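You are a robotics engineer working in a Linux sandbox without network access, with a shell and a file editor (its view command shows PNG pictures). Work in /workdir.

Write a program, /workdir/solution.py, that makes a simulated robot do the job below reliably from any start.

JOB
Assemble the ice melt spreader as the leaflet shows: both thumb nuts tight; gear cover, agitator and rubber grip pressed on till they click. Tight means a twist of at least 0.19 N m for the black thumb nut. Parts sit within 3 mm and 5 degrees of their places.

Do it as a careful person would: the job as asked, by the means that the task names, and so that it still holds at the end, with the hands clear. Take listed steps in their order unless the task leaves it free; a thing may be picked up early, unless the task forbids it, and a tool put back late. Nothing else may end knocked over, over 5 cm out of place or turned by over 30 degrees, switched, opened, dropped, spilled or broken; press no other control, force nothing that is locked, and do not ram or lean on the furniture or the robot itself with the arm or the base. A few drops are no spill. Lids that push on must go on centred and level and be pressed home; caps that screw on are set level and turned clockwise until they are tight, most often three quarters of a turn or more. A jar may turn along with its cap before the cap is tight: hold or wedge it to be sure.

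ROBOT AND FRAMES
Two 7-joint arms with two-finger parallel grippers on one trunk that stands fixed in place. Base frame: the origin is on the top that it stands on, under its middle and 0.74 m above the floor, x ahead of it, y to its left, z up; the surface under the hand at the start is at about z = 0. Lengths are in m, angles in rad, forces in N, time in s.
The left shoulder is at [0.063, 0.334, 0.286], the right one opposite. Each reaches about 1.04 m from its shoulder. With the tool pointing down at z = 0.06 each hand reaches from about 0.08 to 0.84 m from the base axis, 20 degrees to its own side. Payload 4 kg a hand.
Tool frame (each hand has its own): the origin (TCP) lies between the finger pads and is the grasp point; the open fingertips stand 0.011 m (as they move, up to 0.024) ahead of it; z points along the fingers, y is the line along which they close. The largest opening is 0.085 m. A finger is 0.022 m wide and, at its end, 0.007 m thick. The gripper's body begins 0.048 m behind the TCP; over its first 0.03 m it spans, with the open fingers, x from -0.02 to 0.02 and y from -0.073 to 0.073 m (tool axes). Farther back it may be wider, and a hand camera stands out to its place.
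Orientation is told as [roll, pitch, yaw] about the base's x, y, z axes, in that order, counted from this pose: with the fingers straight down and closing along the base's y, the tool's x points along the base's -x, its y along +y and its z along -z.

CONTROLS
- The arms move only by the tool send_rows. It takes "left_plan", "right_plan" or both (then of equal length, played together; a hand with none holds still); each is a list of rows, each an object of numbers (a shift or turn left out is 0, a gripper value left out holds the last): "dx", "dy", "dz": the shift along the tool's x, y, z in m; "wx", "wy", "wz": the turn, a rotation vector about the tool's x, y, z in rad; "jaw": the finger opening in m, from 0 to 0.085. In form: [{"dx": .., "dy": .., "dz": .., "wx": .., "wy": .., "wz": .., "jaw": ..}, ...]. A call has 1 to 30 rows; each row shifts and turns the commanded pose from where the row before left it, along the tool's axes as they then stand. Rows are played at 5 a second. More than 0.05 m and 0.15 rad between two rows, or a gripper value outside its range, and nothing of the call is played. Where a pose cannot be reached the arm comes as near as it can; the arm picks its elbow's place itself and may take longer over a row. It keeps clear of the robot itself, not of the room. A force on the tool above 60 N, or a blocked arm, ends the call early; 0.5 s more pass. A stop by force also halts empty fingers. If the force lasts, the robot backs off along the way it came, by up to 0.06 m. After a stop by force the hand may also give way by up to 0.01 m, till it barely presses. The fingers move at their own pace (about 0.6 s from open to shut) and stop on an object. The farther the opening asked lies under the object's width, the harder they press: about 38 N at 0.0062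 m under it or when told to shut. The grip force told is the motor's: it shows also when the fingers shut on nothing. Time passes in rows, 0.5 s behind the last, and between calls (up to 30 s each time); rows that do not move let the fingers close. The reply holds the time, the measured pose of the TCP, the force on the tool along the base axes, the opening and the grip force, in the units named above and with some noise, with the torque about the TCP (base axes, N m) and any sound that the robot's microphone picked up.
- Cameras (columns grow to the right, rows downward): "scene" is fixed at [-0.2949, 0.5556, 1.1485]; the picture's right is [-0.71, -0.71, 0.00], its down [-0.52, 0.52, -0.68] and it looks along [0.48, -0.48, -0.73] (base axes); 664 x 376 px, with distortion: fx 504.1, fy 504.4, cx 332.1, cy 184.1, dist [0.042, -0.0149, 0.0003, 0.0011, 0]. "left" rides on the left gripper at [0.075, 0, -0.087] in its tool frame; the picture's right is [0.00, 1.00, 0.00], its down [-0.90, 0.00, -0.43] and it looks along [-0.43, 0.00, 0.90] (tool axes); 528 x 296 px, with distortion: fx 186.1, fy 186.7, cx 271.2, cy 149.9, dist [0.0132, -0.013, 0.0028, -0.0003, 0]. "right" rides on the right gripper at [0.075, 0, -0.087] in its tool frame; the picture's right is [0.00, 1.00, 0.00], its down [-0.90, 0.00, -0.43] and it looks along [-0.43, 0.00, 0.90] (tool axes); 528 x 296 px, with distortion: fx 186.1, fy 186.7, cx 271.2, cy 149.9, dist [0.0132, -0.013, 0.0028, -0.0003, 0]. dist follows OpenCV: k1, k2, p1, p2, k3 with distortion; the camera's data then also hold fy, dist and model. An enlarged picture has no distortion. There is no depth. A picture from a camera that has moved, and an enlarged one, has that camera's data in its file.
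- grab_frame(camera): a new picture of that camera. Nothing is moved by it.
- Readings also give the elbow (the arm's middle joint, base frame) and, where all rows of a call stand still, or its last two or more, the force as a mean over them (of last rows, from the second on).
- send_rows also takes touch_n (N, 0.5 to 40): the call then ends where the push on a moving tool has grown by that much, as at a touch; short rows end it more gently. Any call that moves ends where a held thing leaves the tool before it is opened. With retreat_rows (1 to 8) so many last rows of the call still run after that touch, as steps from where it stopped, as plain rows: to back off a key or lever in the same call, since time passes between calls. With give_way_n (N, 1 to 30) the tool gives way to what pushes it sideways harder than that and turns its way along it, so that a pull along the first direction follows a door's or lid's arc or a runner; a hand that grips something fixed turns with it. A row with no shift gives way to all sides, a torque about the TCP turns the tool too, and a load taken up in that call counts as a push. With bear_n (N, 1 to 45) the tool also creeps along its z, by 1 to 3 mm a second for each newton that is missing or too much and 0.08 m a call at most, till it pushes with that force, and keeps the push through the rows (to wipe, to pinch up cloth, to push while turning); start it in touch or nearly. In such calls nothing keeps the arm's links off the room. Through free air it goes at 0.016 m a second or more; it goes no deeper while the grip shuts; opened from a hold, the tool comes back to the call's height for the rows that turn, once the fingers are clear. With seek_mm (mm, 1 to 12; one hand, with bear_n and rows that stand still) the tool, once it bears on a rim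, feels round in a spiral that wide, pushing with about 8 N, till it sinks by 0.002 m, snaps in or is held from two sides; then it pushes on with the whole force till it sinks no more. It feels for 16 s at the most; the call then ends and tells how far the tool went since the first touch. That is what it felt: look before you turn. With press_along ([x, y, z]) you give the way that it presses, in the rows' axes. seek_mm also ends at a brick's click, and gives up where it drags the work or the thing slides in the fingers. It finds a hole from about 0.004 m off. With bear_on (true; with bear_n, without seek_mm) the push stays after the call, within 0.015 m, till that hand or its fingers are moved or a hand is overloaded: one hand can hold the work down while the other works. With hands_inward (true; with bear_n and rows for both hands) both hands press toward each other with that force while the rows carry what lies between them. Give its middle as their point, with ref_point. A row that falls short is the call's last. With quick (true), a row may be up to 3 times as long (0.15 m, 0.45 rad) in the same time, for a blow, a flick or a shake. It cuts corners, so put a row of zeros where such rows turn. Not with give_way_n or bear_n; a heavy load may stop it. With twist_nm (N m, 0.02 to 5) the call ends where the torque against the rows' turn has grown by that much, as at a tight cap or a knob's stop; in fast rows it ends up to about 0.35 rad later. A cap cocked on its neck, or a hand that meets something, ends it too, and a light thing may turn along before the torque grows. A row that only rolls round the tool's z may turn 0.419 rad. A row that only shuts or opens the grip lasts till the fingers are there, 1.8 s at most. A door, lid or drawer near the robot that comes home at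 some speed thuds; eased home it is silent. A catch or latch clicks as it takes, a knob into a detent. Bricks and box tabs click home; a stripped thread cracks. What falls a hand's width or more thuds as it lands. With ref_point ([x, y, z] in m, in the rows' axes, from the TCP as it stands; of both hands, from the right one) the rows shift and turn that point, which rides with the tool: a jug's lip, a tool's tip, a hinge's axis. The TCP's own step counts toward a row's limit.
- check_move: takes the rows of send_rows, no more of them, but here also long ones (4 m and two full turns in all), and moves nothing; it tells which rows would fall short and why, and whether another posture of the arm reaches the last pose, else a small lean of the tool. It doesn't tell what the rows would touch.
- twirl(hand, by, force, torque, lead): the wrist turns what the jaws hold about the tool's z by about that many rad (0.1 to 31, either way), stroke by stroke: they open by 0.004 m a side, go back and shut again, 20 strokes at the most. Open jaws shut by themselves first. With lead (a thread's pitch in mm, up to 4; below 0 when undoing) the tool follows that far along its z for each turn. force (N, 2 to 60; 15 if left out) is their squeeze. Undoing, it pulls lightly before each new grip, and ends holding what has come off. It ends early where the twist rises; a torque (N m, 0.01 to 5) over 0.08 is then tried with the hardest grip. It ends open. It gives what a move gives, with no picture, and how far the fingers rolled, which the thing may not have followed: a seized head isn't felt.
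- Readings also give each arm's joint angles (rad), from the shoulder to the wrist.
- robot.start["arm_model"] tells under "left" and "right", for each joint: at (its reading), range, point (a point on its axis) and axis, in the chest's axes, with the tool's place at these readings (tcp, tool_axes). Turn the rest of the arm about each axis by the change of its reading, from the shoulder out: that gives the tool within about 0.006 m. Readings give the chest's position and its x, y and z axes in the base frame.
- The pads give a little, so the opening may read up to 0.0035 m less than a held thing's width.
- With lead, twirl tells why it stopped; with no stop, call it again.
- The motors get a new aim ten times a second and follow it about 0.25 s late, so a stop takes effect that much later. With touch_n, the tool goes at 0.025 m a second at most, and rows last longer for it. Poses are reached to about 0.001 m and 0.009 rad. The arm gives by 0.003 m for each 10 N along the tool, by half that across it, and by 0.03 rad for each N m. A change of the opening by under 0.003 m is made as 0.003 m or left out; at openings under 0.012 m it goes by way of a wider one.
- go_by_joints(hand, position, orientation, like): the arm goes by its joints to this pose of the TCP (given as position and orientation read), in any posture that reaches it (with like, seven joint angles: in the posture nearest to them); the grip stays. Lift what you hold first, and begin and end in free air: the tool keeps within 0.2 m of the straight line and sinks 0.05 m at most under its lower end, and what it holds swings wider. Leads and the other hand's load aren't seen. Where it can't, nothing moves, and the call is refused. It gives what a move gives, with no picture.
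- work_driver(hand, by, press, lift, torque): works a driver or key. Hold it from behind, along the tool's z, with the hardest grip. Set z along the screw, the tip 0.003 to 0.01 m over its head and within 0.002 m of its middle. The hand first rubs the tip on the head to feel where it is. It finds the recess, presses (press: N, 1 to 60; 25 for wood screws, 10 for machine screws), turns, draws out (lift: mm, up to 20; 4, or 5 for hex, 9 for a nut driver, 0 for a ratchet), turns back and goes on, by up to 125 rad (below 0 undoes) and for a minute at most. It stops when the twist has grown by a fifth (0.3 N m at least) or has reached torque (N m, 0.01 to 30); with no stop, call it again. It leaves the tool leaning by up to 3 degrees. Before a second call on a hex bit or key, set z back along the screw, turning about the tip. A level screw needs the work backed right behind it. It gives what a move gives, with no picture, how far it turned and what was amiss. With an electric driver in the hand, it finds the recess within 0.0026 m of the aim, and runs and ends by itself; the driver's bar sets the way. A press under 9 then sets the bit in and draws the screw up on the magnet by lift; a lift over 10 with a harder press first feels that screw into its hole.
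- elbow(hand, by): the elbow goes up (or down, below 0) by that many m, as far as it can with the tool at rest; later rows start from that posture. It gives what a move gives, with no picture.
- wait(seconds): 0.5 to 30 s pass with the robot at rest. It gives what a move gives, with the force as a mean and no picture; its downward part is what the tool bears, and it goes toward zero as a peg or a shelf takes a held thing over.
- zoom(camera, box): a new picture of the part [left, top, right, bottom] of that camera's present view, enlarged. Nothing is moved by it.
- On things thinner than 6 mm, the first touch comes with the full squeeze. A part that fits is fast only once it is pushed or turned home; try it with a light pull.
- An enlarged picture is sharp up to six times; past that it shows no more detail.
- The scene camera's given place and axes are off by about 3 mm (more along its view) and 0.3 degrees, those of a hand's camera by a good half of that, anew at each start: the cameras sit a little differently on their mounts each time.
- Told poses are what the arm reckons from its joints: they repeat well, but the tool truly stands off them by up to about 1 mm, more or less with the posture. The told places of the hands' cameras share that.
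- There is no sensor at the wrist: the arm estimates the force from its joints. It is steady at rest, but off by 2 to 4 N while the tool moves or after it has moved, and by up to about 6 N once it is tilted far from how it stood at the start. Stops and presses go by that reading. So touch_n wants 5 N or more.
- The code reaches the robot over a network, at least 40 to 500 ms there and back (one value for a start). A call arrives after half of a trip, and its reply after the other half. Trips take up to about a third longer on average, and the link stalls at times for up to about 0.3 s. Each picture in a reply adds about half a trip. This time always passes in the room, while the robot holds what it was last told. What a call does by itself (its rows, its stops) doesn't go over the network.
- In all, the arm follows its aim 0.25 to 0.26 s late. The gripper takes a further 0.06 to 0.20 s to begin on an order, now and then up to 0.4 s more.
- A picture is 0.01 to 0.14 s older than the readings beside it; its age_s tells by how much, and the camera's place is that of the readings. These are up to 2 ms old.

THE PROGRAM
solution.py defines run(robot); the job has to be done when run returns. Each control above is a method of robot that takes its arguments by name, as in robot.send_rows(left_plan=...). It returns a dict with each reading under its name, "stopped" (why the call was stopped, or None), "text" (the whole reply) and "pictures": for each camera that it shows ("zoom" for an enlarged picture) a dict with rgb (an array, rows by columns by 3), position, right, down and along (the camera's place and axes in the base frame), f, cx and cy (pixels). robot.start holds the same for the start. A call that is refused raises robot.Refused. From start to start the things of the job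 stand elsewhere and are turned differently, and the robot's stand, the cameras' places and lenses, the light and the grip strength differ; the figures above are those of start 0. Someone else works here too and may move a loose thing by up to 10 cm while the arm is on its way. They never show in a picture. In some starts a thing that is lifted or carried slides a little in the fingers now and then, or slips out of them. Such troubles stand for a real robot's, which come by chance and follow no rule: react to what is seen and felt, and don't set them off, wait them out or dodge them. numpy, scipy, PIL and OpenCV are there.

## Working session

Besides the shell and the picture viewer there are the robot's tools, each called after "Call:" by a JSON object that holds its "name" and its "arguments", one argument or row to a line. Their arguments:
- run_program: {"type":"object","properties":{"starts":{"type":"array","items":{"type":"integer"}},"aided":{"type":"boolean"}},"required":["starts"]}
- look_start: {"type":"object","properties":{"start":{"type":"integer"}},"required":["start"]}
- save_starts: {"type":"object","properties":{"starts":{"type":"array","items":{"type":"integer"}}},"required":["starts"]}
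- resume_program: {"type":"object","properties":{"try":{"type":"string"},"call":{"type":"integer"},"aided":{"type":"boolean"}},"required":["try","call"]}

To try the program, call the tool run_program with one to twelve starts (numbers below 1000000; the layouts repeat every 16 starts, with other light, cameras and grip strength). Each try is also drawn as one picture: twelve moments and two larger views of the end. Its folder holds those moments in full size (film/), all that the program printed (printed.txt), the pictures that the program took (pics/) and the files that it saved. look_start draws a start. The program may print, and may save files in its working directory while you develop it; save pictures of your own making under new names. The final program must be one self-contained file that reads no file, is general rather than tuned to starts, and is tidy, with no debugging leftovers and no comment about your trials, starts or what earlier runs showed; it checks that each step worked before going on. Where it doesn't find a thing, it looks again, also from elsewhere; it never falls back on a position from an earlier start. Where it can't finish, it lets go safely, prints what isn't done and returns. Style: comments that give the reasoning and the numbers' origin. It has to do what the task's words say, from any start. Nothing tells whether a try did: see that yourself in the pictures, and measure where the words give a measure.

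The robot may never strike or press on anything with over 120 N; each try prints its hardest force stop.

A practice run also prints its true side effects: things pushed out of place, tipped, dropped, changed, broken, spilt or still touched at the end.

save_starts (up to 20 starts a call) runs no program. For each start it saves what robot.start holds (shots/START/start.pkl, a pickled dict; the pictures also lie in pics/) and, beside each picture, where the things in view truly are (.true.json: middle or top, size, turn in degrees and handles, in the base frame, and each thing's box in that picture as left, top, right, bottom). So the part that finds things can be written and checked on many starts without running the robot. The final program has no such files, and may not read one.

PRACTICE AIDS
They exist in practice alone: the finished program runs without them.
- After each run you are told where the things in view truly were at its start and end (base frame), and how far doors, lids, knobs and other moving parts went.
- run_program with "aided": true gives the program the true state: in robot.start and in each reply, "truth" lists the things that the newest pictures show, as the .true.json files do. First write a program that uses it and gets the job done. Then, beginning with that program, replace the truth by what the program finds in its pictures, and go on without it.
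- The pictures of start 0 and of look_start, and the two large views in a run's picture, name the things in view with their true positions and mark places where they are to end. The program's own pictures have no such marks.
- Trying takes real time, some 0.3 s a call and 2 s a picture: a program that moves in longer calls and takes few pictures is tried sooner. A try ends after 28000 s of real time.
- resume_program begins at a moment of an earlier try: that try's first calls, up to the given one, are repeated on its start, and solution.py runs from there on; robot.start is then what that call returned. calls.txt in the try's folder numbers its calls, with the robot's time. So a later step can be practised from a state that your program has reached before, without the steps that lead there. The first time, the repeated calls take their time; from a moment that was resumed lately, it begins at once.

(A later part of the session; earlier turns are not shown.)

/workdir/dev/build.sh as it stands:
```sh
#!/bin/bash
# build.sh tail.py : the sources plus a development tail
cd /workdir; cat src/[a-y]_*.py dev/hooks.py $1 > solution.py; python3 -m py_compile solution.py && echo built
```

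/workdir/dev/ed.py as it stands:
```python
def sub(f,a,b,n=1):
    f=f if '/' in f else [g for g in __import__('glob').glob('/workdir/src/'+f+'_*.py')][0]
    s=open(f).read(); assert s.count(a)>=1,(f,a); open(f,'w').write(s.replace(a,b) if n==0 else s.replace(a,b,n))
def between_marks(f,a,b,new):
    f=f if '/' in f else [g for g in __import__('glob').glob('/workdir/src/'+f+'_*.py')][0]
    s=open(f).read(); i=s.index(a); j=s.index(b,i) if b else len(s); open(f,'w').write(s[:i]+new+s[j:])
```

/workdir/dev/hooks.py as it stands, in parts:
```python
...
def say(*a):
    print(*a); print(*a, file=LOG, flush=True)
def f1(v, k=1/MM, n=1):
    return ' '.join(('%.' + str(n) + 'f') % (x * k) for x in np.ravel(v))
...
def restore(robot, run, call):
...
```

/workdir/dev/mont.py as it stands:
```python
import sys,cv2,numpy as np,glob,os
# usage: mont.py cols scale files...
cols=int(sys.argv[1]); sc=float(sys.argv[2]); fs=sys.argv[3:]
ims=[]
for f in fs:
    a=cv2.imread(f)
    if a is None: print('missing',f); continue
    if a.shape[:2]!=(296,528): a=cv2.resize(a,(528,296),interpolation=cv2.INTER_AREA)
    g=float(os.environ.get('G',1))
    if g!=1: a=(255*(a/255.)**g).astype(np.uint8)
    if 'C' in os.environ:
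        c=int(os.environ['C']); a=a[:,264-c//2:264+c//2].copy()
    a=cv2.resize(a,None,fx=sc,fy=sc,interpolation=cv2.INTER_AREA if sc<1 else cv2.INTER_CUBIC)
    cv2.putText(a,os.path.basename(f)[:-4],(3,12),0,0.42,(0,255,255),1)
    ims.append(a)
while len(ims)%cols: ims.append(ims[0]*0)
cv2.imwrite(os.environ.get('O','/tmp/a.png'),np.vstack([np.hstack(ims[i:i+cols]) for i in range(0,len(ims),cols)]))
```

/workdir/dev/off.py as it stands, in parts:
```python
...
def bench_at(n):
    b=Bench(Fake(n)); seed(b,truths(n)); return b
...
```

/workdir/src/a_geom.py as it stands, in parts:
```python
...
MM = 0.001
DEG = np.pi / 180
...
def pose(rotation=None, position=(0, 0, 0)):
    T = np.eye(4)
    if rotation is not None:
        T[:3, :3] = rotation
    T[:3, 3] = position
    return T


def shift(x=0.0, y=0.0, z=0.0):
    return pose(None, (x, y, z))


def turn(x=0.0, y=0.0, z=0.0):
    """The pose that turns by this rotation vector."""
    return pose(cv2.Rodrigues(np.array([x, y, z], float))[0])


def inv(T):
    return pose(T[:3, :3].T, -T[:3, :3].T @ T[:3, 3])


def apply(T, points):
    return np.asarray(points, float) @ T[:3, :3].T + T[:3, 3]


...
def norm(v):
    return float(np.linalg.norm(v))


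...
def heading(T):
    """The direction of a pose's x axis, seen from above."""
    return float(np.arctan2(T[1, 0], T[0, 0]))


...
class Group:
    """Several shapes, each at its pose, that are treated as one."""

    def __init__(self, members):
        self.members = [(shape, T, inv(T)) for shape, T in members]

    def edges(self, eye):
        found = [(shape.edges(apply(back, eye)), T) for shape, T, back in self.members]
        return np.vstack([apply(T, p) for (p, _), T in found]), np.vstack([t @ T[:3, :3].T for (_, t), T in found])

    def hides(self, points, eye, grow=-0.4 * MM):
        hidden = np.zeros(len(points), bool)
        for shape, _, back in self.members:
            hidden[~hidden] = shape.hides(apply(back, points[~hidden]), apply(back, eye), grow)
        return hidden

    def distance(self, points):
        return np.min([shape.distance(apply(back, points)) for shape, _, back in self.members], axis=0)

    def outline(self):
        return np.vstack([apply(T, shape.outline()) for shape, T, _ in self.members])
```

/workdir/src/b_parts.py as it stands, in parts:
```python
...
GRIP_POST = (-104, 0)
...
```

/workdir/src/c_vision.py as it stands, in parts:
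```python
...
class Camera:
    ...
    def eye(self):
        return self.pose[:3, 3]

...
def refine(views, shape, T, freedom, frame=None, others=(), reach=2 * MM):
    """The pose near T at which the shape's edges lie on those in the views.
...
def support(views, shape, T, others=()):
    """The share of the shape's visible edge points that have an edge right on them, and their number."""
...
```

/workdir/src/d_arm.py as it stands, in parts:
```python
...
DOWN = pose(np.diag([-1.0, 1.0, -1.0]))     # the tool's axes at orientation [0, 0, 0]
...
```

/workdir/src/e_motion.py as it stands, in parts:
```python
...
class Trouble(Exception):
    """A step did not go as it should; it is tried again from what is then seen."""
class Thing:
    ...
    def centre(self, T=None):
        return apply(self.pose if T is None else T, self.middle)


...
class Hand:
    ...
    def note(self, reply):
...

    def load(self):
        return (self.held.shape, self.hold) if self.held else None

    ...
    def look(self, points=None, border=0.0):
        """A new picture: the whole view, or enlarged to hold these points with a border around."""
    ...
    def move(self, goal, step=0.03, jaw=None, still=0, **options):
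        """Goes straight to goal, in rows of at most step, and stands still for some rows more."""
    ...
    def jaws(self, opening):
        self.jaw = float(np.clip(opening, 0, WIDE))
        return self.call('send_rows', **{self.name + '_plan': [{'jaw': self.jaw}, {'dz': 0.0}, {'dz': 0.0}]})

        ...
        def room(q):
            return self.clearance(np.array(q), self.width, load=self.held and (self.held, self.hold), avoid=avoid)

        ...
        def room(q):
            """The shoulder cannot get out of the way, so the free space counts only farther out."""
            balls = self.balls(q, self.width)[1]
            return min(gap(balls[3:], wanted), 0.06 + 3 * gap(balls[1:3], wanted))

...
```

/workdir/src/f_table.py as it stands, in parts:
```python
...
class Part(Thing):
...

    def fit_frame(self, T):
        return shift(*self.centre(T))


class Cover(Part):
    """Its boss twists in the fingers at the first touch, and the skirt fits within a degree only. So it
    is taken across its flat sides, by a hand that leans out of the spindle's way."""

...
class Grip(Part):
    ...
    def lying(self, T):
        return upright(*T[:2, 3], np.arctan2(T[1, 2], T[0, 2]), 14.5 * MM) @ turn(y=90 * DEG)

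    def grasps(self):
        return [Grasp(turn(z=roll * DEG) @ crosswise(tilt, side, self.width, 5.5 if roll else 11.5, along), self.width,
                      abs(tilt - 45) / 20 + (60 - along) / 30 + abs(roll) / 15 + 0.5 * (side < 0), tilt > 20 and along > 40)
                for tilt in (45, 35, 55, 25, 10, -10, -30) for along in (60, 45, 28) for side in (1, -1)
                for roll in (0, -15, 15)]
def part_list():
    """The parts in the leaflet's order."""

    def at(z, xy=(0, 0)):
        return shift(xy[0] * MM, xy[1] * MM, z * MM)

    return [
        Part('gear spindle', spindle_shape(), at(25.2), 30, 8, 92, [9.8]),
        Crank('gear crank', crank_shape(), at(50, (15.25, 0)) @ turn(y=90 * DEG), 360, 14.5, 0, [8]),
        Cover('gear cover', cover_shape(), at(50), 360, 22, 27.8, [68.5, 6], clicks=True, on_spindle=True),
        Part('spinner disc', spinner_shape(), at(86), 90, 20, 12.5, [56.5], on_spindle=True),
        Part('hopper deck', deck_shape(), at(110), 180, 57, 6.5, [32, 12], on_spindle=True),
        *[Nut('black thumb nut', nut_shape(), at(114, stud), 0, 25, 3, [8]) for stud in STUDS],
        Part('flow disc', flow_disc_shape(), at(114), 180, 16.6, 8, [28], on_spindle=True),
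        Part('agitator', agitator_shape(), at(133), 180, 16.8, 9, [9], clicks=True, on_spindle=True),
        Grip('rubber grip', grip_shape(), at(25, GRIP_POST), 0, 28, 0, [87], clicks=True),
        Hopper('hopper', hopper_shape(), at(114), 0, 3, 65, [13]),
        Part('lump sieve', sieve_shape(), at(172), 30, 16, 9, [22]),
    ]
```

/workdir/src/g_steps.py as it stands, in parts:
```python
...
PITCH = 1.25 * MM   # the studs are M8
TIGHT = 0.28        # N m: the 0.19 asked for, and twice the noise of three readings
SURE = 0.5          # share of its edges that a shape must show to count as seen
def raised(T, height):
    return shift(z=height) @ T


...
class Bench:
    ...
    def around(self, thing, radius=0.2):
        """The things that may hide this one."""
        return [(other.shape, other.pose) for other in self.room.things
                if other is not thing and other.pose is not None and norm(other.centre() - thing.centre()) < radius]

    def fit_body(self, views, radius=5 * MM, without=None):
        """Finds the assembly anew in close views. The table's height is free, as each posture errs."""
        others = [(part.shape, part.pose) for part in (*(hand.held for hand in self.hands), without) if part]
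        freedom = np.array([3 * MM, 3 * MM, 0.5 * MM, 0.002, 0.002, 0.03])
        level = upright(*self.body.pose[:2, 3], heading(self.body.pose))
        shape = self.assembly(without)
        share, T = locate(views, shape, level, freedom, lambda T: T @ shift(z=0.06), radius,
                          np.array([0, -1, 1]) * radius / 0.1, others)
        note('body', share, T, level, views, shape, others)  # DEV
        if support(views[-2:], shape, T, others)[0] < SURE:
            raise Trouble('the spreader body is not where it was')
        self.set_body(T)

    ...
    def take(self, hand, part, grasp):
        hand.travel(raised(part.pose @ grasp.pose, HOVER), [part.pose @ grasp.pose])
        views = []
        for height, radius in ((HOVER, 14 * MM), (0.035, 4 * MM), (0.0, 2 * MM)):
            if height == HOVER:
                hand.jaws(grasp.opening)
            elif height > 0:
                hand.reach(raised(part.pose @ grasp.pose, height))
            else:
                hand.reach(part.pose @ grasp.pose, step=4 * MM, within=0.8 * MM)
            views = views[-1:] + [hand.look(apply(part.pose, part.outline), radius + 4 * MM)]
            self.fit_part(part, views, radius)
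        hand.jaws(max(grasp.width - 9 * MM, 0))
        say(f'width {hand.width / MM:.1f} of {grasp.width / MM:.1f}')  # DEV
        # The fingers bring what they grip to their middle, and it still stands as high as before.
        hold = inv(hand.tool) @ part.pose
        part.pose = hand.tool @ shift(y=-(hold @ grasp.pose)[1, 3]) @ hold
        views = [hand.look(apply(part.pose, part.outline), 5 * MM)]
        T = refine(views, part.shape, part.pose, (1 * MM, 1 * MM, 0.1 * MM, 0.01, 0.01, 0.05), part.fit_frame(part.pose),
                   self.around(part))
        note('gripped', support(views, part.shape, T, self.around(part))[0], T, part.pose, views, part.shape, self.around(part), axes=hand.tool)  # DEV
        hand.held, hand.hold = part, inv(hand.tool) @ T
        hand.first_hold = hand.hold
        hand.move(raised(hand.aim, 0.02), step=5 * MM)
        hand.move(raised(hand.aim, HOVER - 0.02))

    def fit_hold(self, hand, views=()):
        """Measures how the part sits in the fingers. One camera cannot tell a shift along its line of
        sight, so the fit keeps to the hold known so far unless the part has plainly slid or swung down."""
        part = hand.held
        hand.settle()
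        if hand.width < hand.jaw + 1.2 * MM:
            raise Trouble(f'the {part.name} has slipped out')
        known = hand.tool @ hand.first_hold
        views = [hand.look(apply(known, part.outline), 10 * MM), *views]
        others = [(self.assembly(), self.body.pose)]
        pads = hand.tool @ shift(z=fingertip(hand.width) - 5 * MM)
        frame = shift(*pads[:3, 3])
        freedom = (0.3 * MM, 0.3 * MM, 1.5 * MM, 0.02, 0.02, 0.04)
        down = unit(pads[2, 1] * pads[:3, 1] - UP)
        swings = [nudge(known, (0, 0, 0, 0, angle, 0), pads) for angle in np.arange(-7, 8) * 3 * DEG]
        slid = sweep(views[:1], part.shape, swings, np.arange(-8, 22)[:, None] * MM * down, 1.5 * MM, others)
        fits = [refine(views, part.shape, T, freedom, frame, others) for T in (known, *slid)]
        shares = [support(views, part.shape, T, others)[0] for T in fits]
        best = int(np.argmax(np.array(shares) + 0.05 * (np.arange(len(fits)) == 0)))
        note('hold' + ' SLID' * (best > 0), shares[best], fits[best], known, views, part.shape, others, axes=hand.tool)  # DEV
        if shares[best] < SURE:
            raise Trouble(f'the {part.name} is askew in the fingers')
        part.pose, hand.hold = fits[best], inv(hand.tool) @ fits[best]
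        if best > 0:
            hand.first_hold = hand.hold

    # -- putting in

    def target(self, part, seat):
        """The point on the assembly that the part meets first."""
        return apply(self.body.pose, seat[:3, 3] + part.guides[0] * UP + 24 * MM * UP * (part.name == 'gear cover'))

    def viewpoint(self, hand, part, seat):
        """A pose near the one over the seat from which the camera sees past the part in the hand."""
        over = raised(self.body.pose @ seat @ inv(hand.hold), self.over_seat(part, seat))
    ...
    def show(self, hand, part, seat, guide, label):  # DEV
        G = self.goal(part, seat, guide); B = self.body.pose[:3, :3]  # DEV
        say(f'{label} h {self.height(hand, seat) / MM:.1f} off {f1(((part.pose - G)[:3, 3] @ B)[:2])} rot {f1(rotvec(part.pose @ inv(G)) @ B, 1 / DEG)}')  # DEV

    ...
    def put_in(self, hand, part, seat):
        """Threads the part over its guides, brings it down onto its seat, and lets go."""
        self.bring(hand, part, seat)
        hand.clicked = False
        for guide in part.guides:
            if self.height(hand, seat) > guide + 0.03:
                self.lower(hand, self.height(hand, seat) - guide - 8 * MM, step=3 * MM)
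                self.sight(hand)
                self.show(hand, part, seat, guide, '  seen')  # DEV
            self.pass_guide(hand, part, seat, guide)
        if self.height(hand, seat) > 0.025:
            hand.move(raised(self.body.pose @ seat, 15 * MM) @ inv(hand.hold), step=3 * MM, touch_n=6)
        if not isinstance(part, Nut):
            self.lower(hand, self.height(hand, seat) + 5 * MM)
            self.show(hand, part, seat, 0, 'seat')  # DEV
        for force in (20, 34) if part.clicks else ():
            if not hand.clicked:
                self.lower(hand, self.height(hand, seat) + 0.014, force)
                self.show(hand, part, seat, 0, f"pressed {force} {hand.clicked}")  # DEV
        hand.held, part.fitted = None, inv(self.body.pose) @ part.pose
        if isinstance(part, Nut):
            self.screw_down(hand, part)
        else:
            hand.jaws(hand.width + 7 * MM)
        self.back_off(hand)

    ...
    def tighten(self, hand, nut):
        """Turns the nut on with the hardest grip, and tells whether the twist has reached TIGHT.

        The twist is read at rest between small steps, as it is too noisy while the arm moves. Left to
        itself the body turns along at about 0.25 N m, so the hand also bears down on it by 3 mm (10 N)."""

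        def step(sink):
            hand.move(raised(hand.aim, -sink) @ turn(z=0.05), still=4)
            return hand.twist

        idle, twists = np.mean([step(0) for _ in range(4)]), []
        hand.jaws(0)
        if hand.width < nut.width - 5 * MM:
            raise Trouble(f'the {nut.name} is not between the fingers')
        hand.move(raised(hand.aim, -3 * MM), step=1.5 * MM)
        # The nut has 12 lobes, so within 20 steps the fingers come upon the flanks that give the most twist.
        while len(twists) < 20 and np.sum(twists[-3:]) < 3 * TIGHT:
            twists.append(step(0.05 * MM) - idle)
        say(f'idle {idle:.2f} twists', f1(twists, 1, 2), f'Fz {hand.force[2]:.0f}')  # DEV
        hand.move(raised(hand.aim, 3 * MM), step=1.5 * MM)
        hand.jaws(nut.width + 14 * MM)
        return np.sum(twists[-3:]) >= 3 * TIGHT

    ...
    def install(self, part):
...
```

View /tmp/a.png

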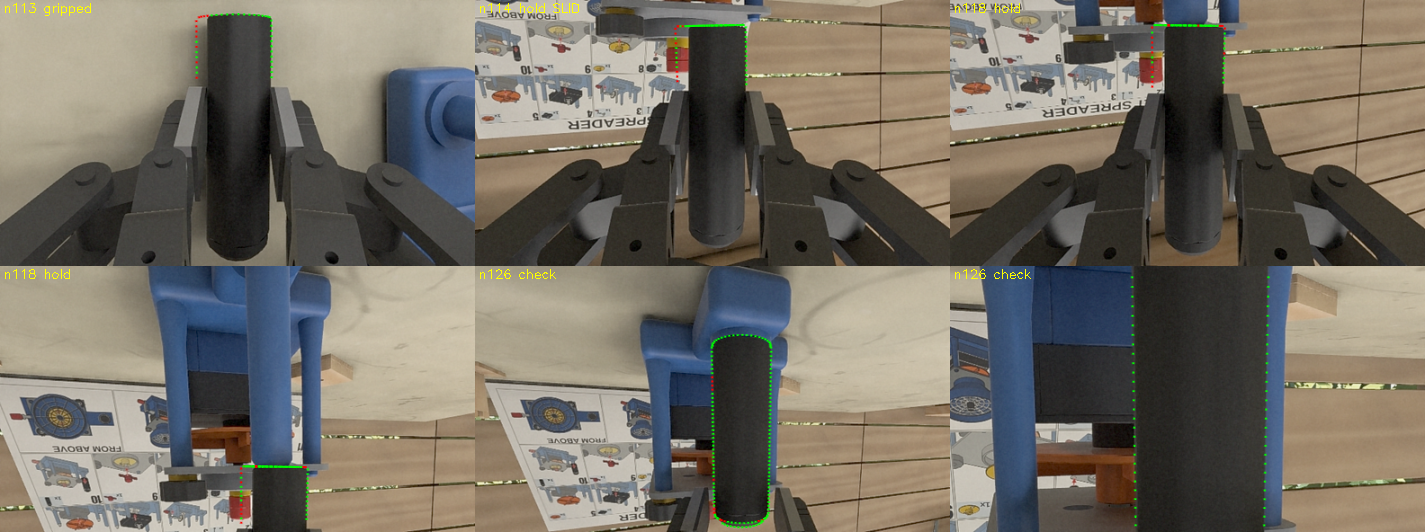

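```bash
cd /workdir && grep -n "twirl\|idle\|== " runs/027_start34/log.txt | cut -c1-230 | sed -n 5,24p; awk '/twirled 9.5/{f=1} f{print; n++} n>34{exit}' runs/027_start34/log.txt | cut -c1-140
```

```text
179:== hopper deck: right, tilt 0 cost 0.3
220:== black thumb nut: left, tilt 0 cost 1.2
249:  [249] t547 l twirl {'by': 14, 'force': 12, 'torque': 0.08, 'lead': 1.25} p 420.5 -167.8 145.2 F 1 2 -1 Tz -0.14 w 38.4  {'fingers rolled': 13.998, 'strokes': 5}
254:twirled 14.0 None h 6.5
256:  [256] t620 l twirl {'by': 14, 'force': 12, 'torque': 0.08, 'lead': 1.25} p 420.4 -166.7 146.1 F 0 2 -2 Tz -0.05 w 38.8  {'fingers rolled': 13.998, 'strokes': 6}
261:twirled 14.0 None h 2.2
263:  [263] t684 l twirl {'by': 14, 'force': 12, 'torque': 0.08, 'lead': 1.25} p 421.6 -166.1 142.2 F 0 3 -0 Tz -0.06 w 38.4 the twist at the wrist rose to the torque asked for {'fingers rolled': 9.495, 'strokes': 6}
268:twirled 9.5 the twist at the wrist rose to the torqu h 1.7
293:idle -0.12 twists 0.21 0.10 0.10 0.15 0.20 0.10 0.11 0.11 0.17 0.12 0.12 0.11 0.23 0.26 0.27 0.30 0.28 Fz 2
302:== black thumb nut: left, tilt 0 cost 1.1
327:  [328] t867 l twirl {'by': 14, 'force': 12, 'torque': 0.08, 'lead': 1.25} p 291.0 -150.4 145.2 F -1 2 -2 Tz -0.22 w 38.4  {'fingers rolled': 13.998, 'strokes': 6}
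332:twirled 14.0 None h 5.3
334:  [335] t936 l twirl {'by': 14, 'force': 12, 'torque': 0.08, 'lead': 1.25} p 290.5 -149.8 145.7 F -0 2 0 Tz -0.05 w 38.4  {'fingers rolled': 13.998, 'strokes': 6}
339:twirled 14.0 None h 3.4
341:  [342] t999 l twirl {'by': 14, 'force': 12, 'torque': 0.08, 'lead': 1.25} p 289.0 -149.9 143.1 F -0 1 -1 Tz 0.00 w 38.8 the twist at the wrist rose to the torque asked for {'fingers rolled': 9.652, 'strokes': 6}
346:twirled 9.7 the twist at the wrist rose to the torqu h 1.5
366:idle -0.10 twists 0.13 0.04 0.12 0.12 0.22 0.21 0.08 0.13 0.15 0.36 0.29 0.25 Fz 2
375:== flow disc: left, tilt 0 cost 0.7
411:== agitator: right, tilt 0 cost 0.7
454:== rubber grip: right, tilt 45 cost 1.2
twirled 9.5 the twist at the wrist rose to the torqu h 1.7
  [269] t693 l send_rows {'touch_n': 8} p 421.5 -166.1 143.1 F 0 2 -1 Tz -0.16 w 38.4  
  [270] t695 l send_rows  p 421.5 -166.2 143.2 F -1 2 0 Tz -0.15 w 38.4  
  [271] t697 l send_rows  p 421.5 -166.3 143.2 F -0 2 1 Tz -0.14 w 38.4  
  [272] t699 l send_rows  p 421.4 -166.3 143.2 F -0 1 0 Tz -0.15 w 38.4  
  [273] t701 l send_rows  p 421.3 -166.4 143.3 F -0 1 -1 Tz -0.04 w 38.4  
  [274] t703 l send_rows  p 421.5 -166.4 143.5 F 0 1 -1 Tz -0.05 w 26.0  
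  [275] t704 l send_rows  p 421.5 -166.4 143.5 F -1 2 4 Tz -0.04 w 26.0  
  [276] t706 l send_rows  p 421.5 -166.4 143.4 F -1 2 4 Tz 0.09 w 26.0  
  [277] t708 l send_rows  p 421.5 -166.3 143.4 F -2 4 4 Tz -0.02 w 26.0  
  [278] t710 l send_rows  p 421.5 -166.4 143.4 F -2 3 4 Tz -0.02 w 26.0  
  [279] t712 l send_rows  p 421.5 -166.4 143.4 F -1 3 4 Tz 0.03 w 26.0  
  [280] t714 l send_rows  p 421.5 -166.4 143.4 F 1 3 4 Tz 0.08 w 26.0  
  [281] t716 l send_rows  p 421.6 -166.4 143.4 F -0 3 5 Tz -0.02 w 26.0  
  [282] t718 l send_rows  p 421.3 -166.8 143.4 F 1 2 5 Tz -0.01 w 26.0  
  [283] t720 l send_rows  p 421.2 -167.2 143.4 F 2 2 3 Tz -0.01 w 26.0  
  [284] t722 l send_rows  p 421.1 -167.2 143.3 F 1 1 3 Tz 0.05 w 26.0  
  [285] t724 l send_rows  p 421.1 -167.1 143.1 F -2 2 4 Tz 0.00 w 25.6  
  [286] t726 l send_rows  p 421.1 -167.0 143.0 F -1 2 4 Tz 0.00 w 25.6  
  [287] t728 l send_rows  p 421.1 -167.0 142.9 F -1 2 3 Tz -0.01 w 25.3  
  [288] t730 l send_rows  p 421.5 -166.8 142.9 F -2 2 2 Tz 0.11 w 25.3  
  [289] t732 l send_rows  p 421.4 -166.9 142.8 F -2 3 3 Tz 0.14 w 25.3  
  [290] t734 l send_rows  p 421.4 -166.9 142.7 F -1 3 3 Tz 0.15 w 25.3  
  [291] t736 l send_rows  p 421.4 -166.9 142.6 F -0 1 1 Tz 0.18 w 25.6  
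  [292] t738 l send_rows  p 421.3 -166.9 142.5 F -1 0 2 Tz 0.16 w 25.6  
idle -0.12 twists 0.21 0.10 0.10 0.15 0.20 0.10 0.11 0.11 0.17 0.12 0.12 0.11 0.23 0.26 0.27 0.30 0.28 Fz 2
  [293] t740 l send_rows  p 421.3 -166.8 142.5 F -0 -1 -1 Tz 0.09 w 25.6  
  [294] t743 l send_rows  p 421.1 -166.2 143.0 F 0 0 -0 Tz -0.04 w 39.5  
  [295] t744 l send_rows  p 421.1 -165.9 154.0 F -1 1 -1 Tz -0.32 w 39.5  
  [296] t746 l send_rows  p 420.7 -166.9 203.2 F 1 1 -1 Tz -0.10 w 39.5  
n73 body s0.87 d 1.6 0.2 -0.0 r 0.2 -0.1 -0.4
n74 check s0.86 d -0.1 1.0 1.8 r -1.0 1.9 -0.2
checked -0.7 -0.7 1.8 rot -0.6 -2.0 -0.2
  [300] t752 l send_rows  p 421.1 -166.7 203.2 F 1 1 -0 Tz -0.12 w 84.7  
== black thumb nut: left, tilt 0 cost 1.1
```

```bash
cd /workdir && cat > dev/tail3.py <<'EOF'
def run(robot):
    b = restore(robot, '027_start34', 269)
    hand = b.hands[0]; nut = b.parts[5]
    def tr():
        T = robot.grab_frame(camera='scene')['truth'] + robot.grab_frame(camera='left')['truth']
        n = min([t for t in T if t['name'] == nut.name], key=lambda t: norm(np.array(t['centre'])[:2] - hand.tool[:2, 3]))
        bd = [t for t in T if t['name'] == 'spreader body'][0]
        return f"nut {n['yaw']} z {n['centre'][2]} body {bd['yaw']} {bd['centre'][:2]}"
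    def step(sink, a=0.05):
        hand.move(raised(hand.aim, -sink) @ turn(z=a), still=4)
        return hand.twist
    say('idle', f1([step(0) for _ in range(4)], 1, 2), tr())
    hand.jaws(0); say(tr(), hand.width)
    hand.move(raised(hand.aim, -3 * MM), step=1.5 * MM)
    for i in range(16):
        t = [step(0.05 * MM) for _ in range(2)]
        say(i, f1(t, 1, 2), 'F', f1(hand.force, 1, 0), 'hand %.1f' % (heading(hand.tool @ DOWN) / DEG), 'w %.1f' % (hand.width / MM), tr())
    hand.jaws(0.04)
    say('idle', f1([step(0) for _ in range(6)], 1, 2), tr())
EOF
dev/build.sh dev/tail3.py
```

```text
built
```

Call:
{"name": "resume_program", "arguments": {
  "try": "027_start34",
  "call": 269,
  "aided": true
}}

```text
start 34: the program ran to its end; ended at 808 s after 84 calls; force stops 0; side effects: none; picture: runs/028_start34/film.png
truly, at the start (base frame, m): spreader body middle [0.373, -0.178, 0.061], turned 136.0 degrees; gear spindle middle [0.338, 0.029, 0.064], turned -47.0 degrees; gear crank middle [0.445, -0.347, 0.025], turned 31.0 degrees; spinner disc middle [0.071, 0.172, 0.011], turned -86.0 degrees; hopper deck middle [0.218, 0.238, 0.009], turned 158.0 degrees; flow disc middle [0.075, -0.097, 0.01], turned -39.0 degrees; hopper middle [0.688, -0.429, 0.04], turned 83.0 degrees; lump sieve middle [0.49, -0.629, 0.012], turned 161.0 degrees; gear cover middle [0.217, -0.021, 0.018], turned 88.0 degrees; black thumb nut middle [0.099, -0.188, 0.008], turned 57.0 degrees; black thumb nut middle [0.142, -0.063, 0.008], turned 25.0 degrees; agitator middle [0.369, -0.409, 0.009], turned -137.0 degrees; rubber grip middle [0.219, -0.361, 0.015], turned 10.0 degrees; spreader leaflet middle [0.526, 0.064, 0.133], turned -47.0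 degrees; spindle holder middle [0.338, 0.029, 0.008], turned -47.0 degrees; crank rest middle [0.606, -0.238, 0.027], turned -45.0 degrees
truly, at the end (base frame, m): spreader body middle [0.373, -0.169, 0.061], turned 126.0 degrees; gear spindle middle [0.358, -0.148, 0.084], turned 96.0 degrees; gear crank middle [0.321, -0.1, 0.038], turned 126.0 degrees; spinner disc middle [0.358, -0.148, 0.097], turned 37.0 degrees; hopper deck middle [0.358, -0.148, 0.119], turned -54.0 degrees; flow disc middle [0.075, -0.097, 0.01], turned -39.0 degrees; hopper middle [0.688, -0.429, 0.04], turned 83.0 degrees; lump sieve middle [0.49, -0.629, 0.012], turned 161.0 degrees; gear cover middle [0.353, -0.142, 0.068], turned 126.0 degrees; black thumb nut middle [0.42, -0.166, 0.121], turned 96.0 degrees; black thumb nut middle [0.142, -0.063, 0.008], turned 25.0 degrees; agitator middle [0.369, -0.409, 0.009], turned -137.0 degrees; rubber grip middle [0.219, -0.361, 0.015], turned 10.0 degrees; crank rest middle [0.606, -0.238, 0.027], turned -45.0 degrees; spindle holder middle [0.338, 0.029, 0.008], turned -47.0 degrees; spreader leaflet middle [0.526, 0.064, 0.133], turned -47.0 degrees
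idle -0.10 -0.12 -0.15 -0.01 nut 134.0 z 0.121 body 136.0 [0.375, -0.177]
nut 134.0 z 0.121 body 136.0 [0.375, -0.177] 0.026
0 0.06 0.06 F -0 5 5 hand 102.8 w 26.0 nut 128.0 z 0.121 body 136.0 [0.375, -0.177]
1 -0.05 0.05 F -0 4 4 hand 97.2 w 26.0 nut 123.0 z 0.121 body 136.0 [0.375, -0.177]
2 0.07 0.22 F -0 4 4 hand 91.5 w 26.0 nut 117.0 z 0.121 body 136.0 [0.375, -0.177]
3 0.12 0.04 F 1 4 6 hand 85.8 w 26.0 nut 116.0 z 0.121 body 136.0 [0.375, -0.177]
4 0.19 -0.01 F 1 2 4 hand 79.8 w 25.6 nut 116.0 z 0.121 body 136.0 [0.375, -0.177]
5 -0.15 -0.10 F 1 2 4 hand 73.8 w 25.3 nut 116.0 z 0.121 body 136.0 [0.375, -0.177]
6 0.07 -0.03 F 1 0 3 hand 68.6 w 25.3 nut 115.0 z 0.121 body 136.0 [0.375, -0.177]
7 0.14 0.06 F 1 2 4 hand 62.9 w 25.6 nut 111.0 z 0.121 body 136.0 [0.375, -0.177]
8 0.20 0.26 F 1 2 4 hand 57.2 w 25.6 nut 109.0 z 0.121 body 136.0 [0.375, -0.177]
9 0.15 0.12 F -1 3 3 hand 51.1 w 26.0 nut 109.0 z 0.121 body 136.0 [0.375, -0.177]
10 0.03 0.03 F -1 3 4 hand 45.6 w 26.0 nut 108.0 z 0.121 body 136.0 [0.375, -0.177]
11 0.21 0.01 F -1 1 2 hand 39.8 w 25.6 nut 108.0 z 0.121 body 136.0 [0.375, -0.177]
12 -0.04 -0.04 F -0 2 2 hand 34.2 w 25.3 nut 108.0 z 0.121 body 136.0 [0.375, -0.177]
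13 0.03 0.16 F -0 0 -0 hand 28.7 w 25.3 nut 106.0 z 0.121 body 135.0 [0.374, -0.177]
14 0.25 0.22 F -2 -2 -1 hand 22.7 w 25.6 nut 102.0 z 0.121 body 131.0 [0.373, -0.174]
15 0.22 0.09 F -3 -1 -0 hand 16.9 w 25.6 nut 96.0 z 0.121 body 126.0 [0.373, -0.169]
idle -0.13 -0.09 -0.19 -0.06 -0.06 -0.08 nut 96.0 z 0.121 body 126.0 [0.373, -0.169]
```

```bash
cd /workdir && cat > /tmp/e6.py <<'EOF'
exec(open('/workdir/dev/ed.py').read())
sub('a', '''    """Several shapes, each at its pose, that are treated as one."""''', '''    """Several shapes that are treated as one, each at its pose, which may also flatten it."""''')
sub('a', "[(shape, T, inv(T)) for shape, T in members]", "[(shape, T, np.linalg.inv(T)) for shape, T in members]")
sub('f', '''    def fit_frame(self, T):
        return shift(*self.centre(T))
''', '''    def fit_frame(self, T):
        return shift(*self.centre(T))

    def squeezed(self, direction, width):
        """Its shape between fingers that close along this direction and stand so far apart."""
        return self.shape
''')
sub('f', '''14.5 * MM) @ turn(y=90 * DEG)
''', '''14.5 * MM) @ turn(y=90 * DEG)

    def squeezed(self, direction, width):
        """The hollow rubber goes oval over its whole length."""
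        return Group([(self.shape, pose(np.eye(3) - (1 - width / (29.4 * MM)) * np.outer(direction, direction)))])
''')
sub('f', "at(25, GRIP_POST), 0, 28, 0, [87]", "at(28, GRIP_POST), 0, 28, 0, [83]")
sub('e', "return (self.held.shape, self.hold) if self.held else None", "return (self.held_shape(), self.hold) if self.held else None")
sub('e', '''    def load(self):''', '''    def held_shape(self):
        return self.held.squeezed(self.hold[1, :3], self.width)

    def load(self):''')
between_marks('g', "        views = [hand.look(apply(part.pose, part.outline), 5 * MM)]\n        T = refine", "        hand.move(raised(hand.aim, 0.02), step=5", '''        hand.held, hand.hold = part, inv(hand.tool) @ part.pose
        views = [hand.look(apply(part.pose, part.outline), 5 * MM)]
        T = refine(views, hand.held_shape(), part.pose, (1 * MM, 1 * MM, 0.1 * MM, 0.01, 0.01, 0.05), part.fit_frame(part.pose),
                   self.around(part))
        note('gripped', support(views, hand.held_shape(), T, self.around(part))[0], T, part.pose, views, hand.held_shape(), self.around(part), axes=hand.tool)  # DEV
        hand.hold = hand.first_hold = inv(hand.tool) @ T
''')
s=open('/workdir/src/g_steps.py').read(); i=s.index('    def fit_hold'); j=s.index('    # -- putting in')
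s=s[:i]+s[i:j].replace('part.shape','shape').replace("known = hand.tool @ hand.first_hold","known, shape = hand.tool @ hand.first_hold, hand.held_shape()")+s[j:]
open('/workdir/src/g_steps.py','w').write(s)
sub('g', '''                self.show(hand, part, seat, 0, f"pressed''', '''                hand.move(hand.tool, still=1)
                self.show(hand, part, seat, 0, f"pressed''')
between_marks('g', "        def step(sink):", "        say(f'idle", '''        def step(sink):
            hand.move(raised(hand.aim, -sink) @ turn(z=0.03), still=4)
            return hand.twist

        idle, twists = np.mean([step(0) for _ in range(8)]), []
        hand.jaws(0)
        if hand.width < nut.width - 5 * MM:
            raise Trouble(f'the {nut.name} is not between the fingers')
        hand.move(raised(hand.aim, -3 * MM), step=1.5 * MM)
        # The pads bite only on the rising flanks of the nut's 12 lobes; 52 steps pass three of those.
        while len(twists) < 52 and np.sum(twists[-5:]) < 5 * TIGHT:
            twists.append(step(0.05 * MM) - idle)
''')
sub('g', "np.sum(twists[-3:]) >= 3 * TIGHT", "np.sum(twists[-5:]) >= 5 * TIGHT")
sub('g', "and twice the noise of three readings", "and twice the noise in the mean of five readings")
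EOF
python3 /tmp/e6.py && cat > dev/tail3.py <<'EOF'
def run(robot):
    b = restore(robot, '027_start34', 450)
    for part in b.parts[9:]:
        b.install(part)
EOF
dev/build.sh dev/tail3.py
```

```text
built
```

Call:
{"name": "resume_program", "arguments": {
  "try": "027_start34",
  "call": 450,
  "aided": true
}}

```text
start 34: the program ran to its end; ended at 1444 s after 108 calls; force stops 0; side effects: none; picture: runs/029_start34/film.png
truly, at the start (base frame, m): spreader body middle [0.373, -0.178, 0.061], turned 136.0 degrees; gear spindle middle [0.338, 0.029, 0.064], turned -47.0 degrees; gear crank middle [0.445, -0.347, 0.025], turned 31.0 degrees; spinner disc middle [0.071, 0.172, 0.011], turned -86.0 degrees; hopper deck middle [0.218, 0.238, 0.009], turned 158.0 degrees; flow disc middle [0.075, -0.097, 0.01], turned -39.0 degrees; hopper middle [0.688, -0.429, 0.04], turned 83.0 degrees; lump sieve middle [0.49, -0.629, 0.012], turned 161.0 degrees; gear cover middle [0.217, -0.021, 0.018], turned 88.0 degrees; black thumb nut middle [0.099, -0.188, 0.008], turned 57.0 degrees; black thumb nut middle [0.142, -0.063, 0.008], turned 25.0 degrees; agitator middle [0.369, -0.409, 0.009], turned -137.0 degrees; rubber grip middle [0.219, -0.361, 0.015], turned 10.0 degrees; spreader leaflet middle [0.526, 0.064, 0.133], turned -47.0 degrees; spindle holder middle [0.338, 0.029, 0.008], turned -47.0 degrees; crank rest middle [0.606, -0.238, 0.027], turned -45.0 degrees
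truly, at the end (base frame, m): spreader body middle [0.373, -0.176, 0.061], turned 135.0 degrees; gear crank middle [0.311, -0.116, 0.038], turned 136.0 degrees; spinner disc middle [0.354, -0.158, 0.097], turned 45.0 degrees; hopper deck middle [0.355, -0.158, 0.118], turned -45.0 degrees; flow disc middle [0.354, -0.157, 0.123], turned -47.0 degrees; hopper middle [0.355, -0.157, 0.154], turned -61.0 degrees; lump sieve middle [0.355, -0.158, 0.184], turned 45.0 degrees; gear cover middle [0.349, -0.153, 0.068], turned 135.0 degrees; black thumb nut middle [0.419, -0.166, 0.121], turned 109.0 degrees; black thumb nut middle [0.289, -0.15, 0.121], turned 169.0 degrees; agitator middle [0.354, -0.158, 0.142], turned -45.0 degrees; rubber grip middle [0.428, -0.231, 0.073], turned -78.0 degrees; spindle holder middle [0.338, 0.029, 0.008], turned -47.0 degrees; spreader leaflet middle [0.526, 0.064, 0.133], turned -47.0 degrees; crank rest middle [0.606, -0.238, 0.027], turned -45.0 degrees
== rubber grip: right, tilt 45 cost 1.1
width 24.9 of 28.0
  83 touch h 79.5 off 0.5 0.1 rot -0.0 0.0 -0.2
seat h 79.5 off 0.4 0.2 rot 0.0 -0.2 -0.2
pressed 20 False h 0.1 off 1.1 -1.4 rot -0.1 0.2 -0.1
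pressed 34 True h -1.2 off 1.2 -1.6 rot -0.5 -0.3 0.1
checked 0.1 -0.2 0.2 rot -0.3 -0.1 -0.0
== hopper: right, tilt 0 cost 0.0
width 2.5 of 3.0
  13 free h 8.1 off -0.7 0.1 rot 0.1 0.2 0.0
seat h -1.9 off -1.1 -0.7 rot 0.0 0.3 0.0
checked 0.5 0.6 0.0 rot -0.2 0.2 0.0
== lump sieve: right, tilt 0 cost 0.1
width 17.7 of 16.0
  22 free h 17.4 off 0.3 0.2 rot -0.1 -0.2 0.2
seat h -0.3 off 0.0 0.0 rot -0.3 -0.2 0.2
checked 0.3 -0.0 -0.2 rot 0.3 -0.6 -0.5
```

```bash
cd /workdir && python3 dev/mont.py 3 0.8 shots/{0,1,2,3,4,5,6,7,8}/pics/000_scene.png && cp /tmp/a.png /tmp/b.png && python3 dev/mont.py 3 0.8 shots/{9,10,11,12,13,14,15}/pics/000_scene.png; python3 -c "
import pickle,numpy as np
for n in range(16):
    s=pickle.load(open(f'/workdir/shots/{n}/start.pkl','rb')); p=s['pictures']['scene']
    print(n,np.round(p['position'],2),np.round(p['along'],2),p['rgb'].shape,round(p['f']),np.round(s['left_position'],2),np.round(s['right_position'],2),np.round(s['left_orientation'],1),np.round(s['right_orientation'],1))
"
```

```text
0 [-0.29  0.56  1.15] [ 0.48 -0.48 -0.73] (376, 664, 3) 504 [ 0.46 -0.02  0.36] [ 0.42 -0.63  0.31] [0. 0. 0.] [-0. -0.  0.]
1 [-0.38  0.72  1.61] [ 0.4  -0.39 -0.83] (376, 664, 3) 508 [0.46 0.04 0.36] [ 0.49 -0.37  0.29] [-0. -0.  0.] [ 0. -0.  0.]
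2 [ 0.42 -1.33  1.06] [-0.07  0.7  -0.71] (376, 664, 3) 508 [ 0.46 -0.02  0.36] [ 0.47 -0.5   0.35] [ 0. -0.  0.] [-0.  0.  0.]
3 [-0.1   0.49  1.48] [ 0.29 -0.22 -0.93] (376, 664, 3) 420 [0.38 0.26 0.31] [ 0.37 -0.03  0.28] [ 0. -0.  0.] [-0.  0.  0.]
4 [-0.31  0.41  0.9 ] [ 0.55 -0.44 -0.71] (376, 664, 3) 467 [ 0.46 -0.    0.36] [ 0.43 -0.46  0.31] [0. 0. 0.] [-0.  0.  0.]
5 [-0.33  0.57  1.24] [ 0.47 -0.39 -0.79] (376, 664, 3) 508 [0.46 0.03 0.36] [ 0.46 -0.43  0.27] [-0.  0. -0.] [ 0. -0.  0.]
6 [-0.04  0.96  0.68] [ 0.43 -0.68 -0.6 ] (376, 664, 3) 378 [0.47 0.42 0.33] [0.38 0.02 0.28] [0. 0. 0.] [0. 0. 0.]
7 [-0.36  0.27  0.81] [ 0.64 -0.38 -0.66] (376, 664, 3) 411 [ 0.37 -0.07  0.32] [ 0.44 -0.56  0.33] [0. 0. 0.] [0. 0. 0.]
8 [-0.56  0.23  1.1 ] [ 0.67 -0.23 -0.71] (376, 664, 3) 508 [0.46 0.03 0.36] [ 0.55 -0.5   0.26] [ 0.  0. -0.] [0. 0. 0.]
9 [-0.08  0.38  0.99] [ 0.42 -0.39 -0.82] (376, 664, 3) 478 [0.46 0.06 0.36] [ 0.45 -0.44  0.26] [ 0. -0. -0.] [ 0. -0.  0.]
10 [-0.07 -0.88  0.75] [ 0.41  0.61 -0.68] (376, 664, 3) 442 [ 0.45 -0.08  0.32] [ 0.4  -0.42  0.35] [0. 0. 0.] [0. 0. 0.]
11 [-0.1   0.98  0.77] [ 0.47 -0.63 -0.62] (376, 664, 3) 489 [0.4  0.48 0.32] [ 0.38 -0.02  0.26] [ 0. -0. -0.] [ 0.  0. -0.]
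12 [-0.41 -0.    1.02] [ 0.61 -0.18 -0.77] (376, 664, 3) 420 [ 0.46 -0.06  0.36] [ 0.46 -0.49  0.31] [0. 0. 0.] [0. 0. 0.]
13 [-0.12  0.14  0.94] [ 0.42 -0.32 -0.85] (376, 664, 3) 398 [ 0.54 -0.03  0.29] [ 0.42 -0.47  0.27] [0. 0. 0.] [ 0. -0. -0.]
14 [-0.34 -0.11  0.96] [ 0.64 -0.07 -0.77] (376, 664, 3) 414 [ 0.46 -0.05  0.36] [ 0.42 -0.57  0.29] [-0.  0.  0.] [-0.  0.  0.]
15 [0.02 0.9  0.8 ] [ 0.22 -0.68 -0.7 ] (376, 664, 3) 335 [0.41 0.36 0.28] [ 0.38 -0.03  0.33] [ 0. -0. -0.] [0. 0. 0.]
```

View /tmp/b.png

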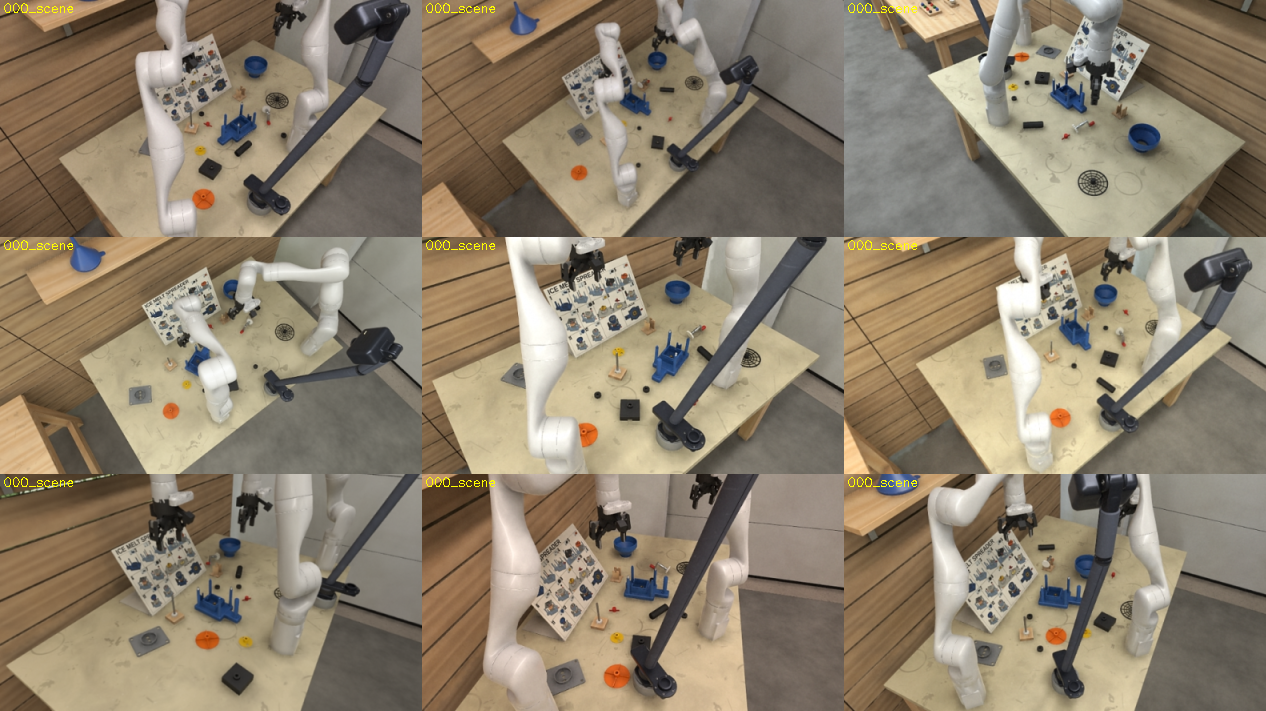

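View /tmp/a.png

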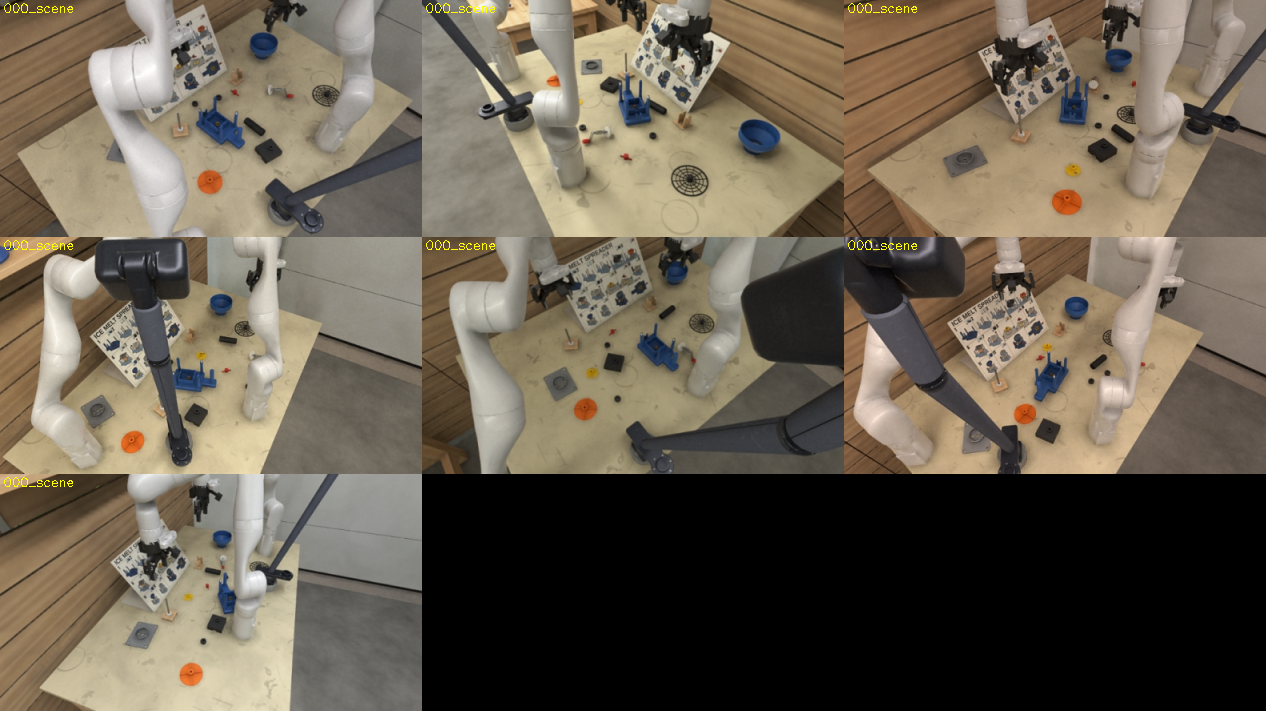

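```bash
cd /workdir && python3 dev/mont.py 4 0.75 shots/{0,2,3,6,7,10,13,15}/pics/000_{left,right}.png; cat dev/mont.py | head -20; python3 - <<'EOF'
exec(open('/workdir/dev/off.py').read())
for n in range(16):
    b=bench_at(n); L=b.leaflet.pose; W=b.room.wall
    rel=[apply(inv(W),t.centre()) for t in [b.body,*b.parts,b.holder,b.rest] if t.pose is not None]
    ab=np.array([t.centre() for t in [b.body,*b.parts,b.holder,b.rest] if t.pose is not None])
    rel=np.array(rel)
    print(n,'leaf',f1(L[:2,3],n=0),'%.0f'%(heading(L)/DEG),'wall dist %.0f'%(-apply(inv(W),(0,0,0))[0]*-1/MM),'parts x',f1([ab[:,0].min(),ab[:,0].max()],n=0),'y',f1([ab[:,1].min(),ab[:,1].max()],n=0),'in wall frame x',f1([rel[:,0].min(),rel[:,0].max()],n=0),'y',f1([rel[:,1].min(),rel[:,1].max()],n=0))
EOF
```

```text
import sys,cv2,numpy as np,glob,os
# usage: mont.py cols scale files...
cols=int(sys.argv[1]); sc=float(sys.argv[2]); fs=sys.argv[3:]
ims=[]
for f in fs:
    a=cv2.imread(f)
    if a is None: print('missing',f); continue
    if a.shape[:2]!=(296,528): a=cv2.resize(a,(528,296),interpolation=cv2.INTER_AREA)
    g=float(os.environ.get('G',1))
    if g!=1: a=(255*(a/255.)**g).astype(np.uint8)
    if 'C' in os.environ:
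        c=int(os.environ['C']); a=a[:,264-c//2:264+c//2].copy()
    a=cv2.resize(a,None,fx=sc,fy=sc,interpolation=cv2.INTER_AREA if sc<1 else cv2.INTER_CUBIC)
    cv2.putText(a,os.path.basename(f)[:-4],(3,12),0,0.42,(0,255,255),1)
    ims.append(a)
while len(ims)%cols: ims.append(ims[0]*0)
cv2.imwrite(os.environ.get('O','/tmp/a.png'),np.vstack([np.hstack(ims[i:i+cols]) for i in range(0,len(ims),cols)]))
0 leaf 633 -212 0 wall dist -753 parts x 139 523 y -592 142 in wall frame x -614 -230 y -380 354
1 leaf 666 -36 -1 wall dist -786 parts x 142 571 y -509 417 in wall frame x -644 -215 y -473 453
2 leaf 526 64 43 wall dist -537 parts x 71 688 y -629 238 in wall frame x -639 -215 y -465 398
3 leaf 671 138 0 wall dist -791 parts x 149 623 y -289 622 in wall frame x -642 -168 y -427 484
4 leaf 618 -143 4 wall dist -738 parts x 73 561 y -564 274 in wall frame x -665 -177 y -421 417
5 leaf 682 -164 0 wall dist -802 parts x 131 544 y -561 219 in wall frame x -671 -258 y -397 383
6 leaf 661 266 2 wall dist -781 parts x 131 593 y -173 574 in wall frame x -650 -188 y -439 308
7 leaf 507 81 40 wall dist -536 parts x 71 701 y -518 234 in wall frame x -621 -257 y -416 354
8 leaf 530 138 45 wall dist -592 parts x 169 793 y -429 262 in wall frame x -717 -157 y -410 301
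9 leaf 674 -100 0 wall dist -794 parts x 177 542 y -513 250 in wall frame x -617 -252 y -413 350
10 leaf 663 -104 0 wall dist -783 parts x 181 634 y -573 196 in wall frame x -602 -149 y -469 300
11 leaf 667 135 1 wall dist -787 parts x 206 575 y -270 587 in wall frame x -581 -212 y -405 452
12 leaf 523 60 46 wall dist -532 parts x 61 695 y -469 298 in wall frame x -645 -154 y -436 406
13 leaf 671 -313 4 wall dist -791 parts x 191 576 y -663 108 in wall frame x -600 -215 y -350 421
14 leaf 555 29 45 wall dist -533 parts x 80 726 y -558 133 in wall frame x -656 -261 y -383 398
15 leaf 572 150 -2 wall dist -692 parts x 62 471 y -313 586 in wall frame x -630 -221 y -463 436
```

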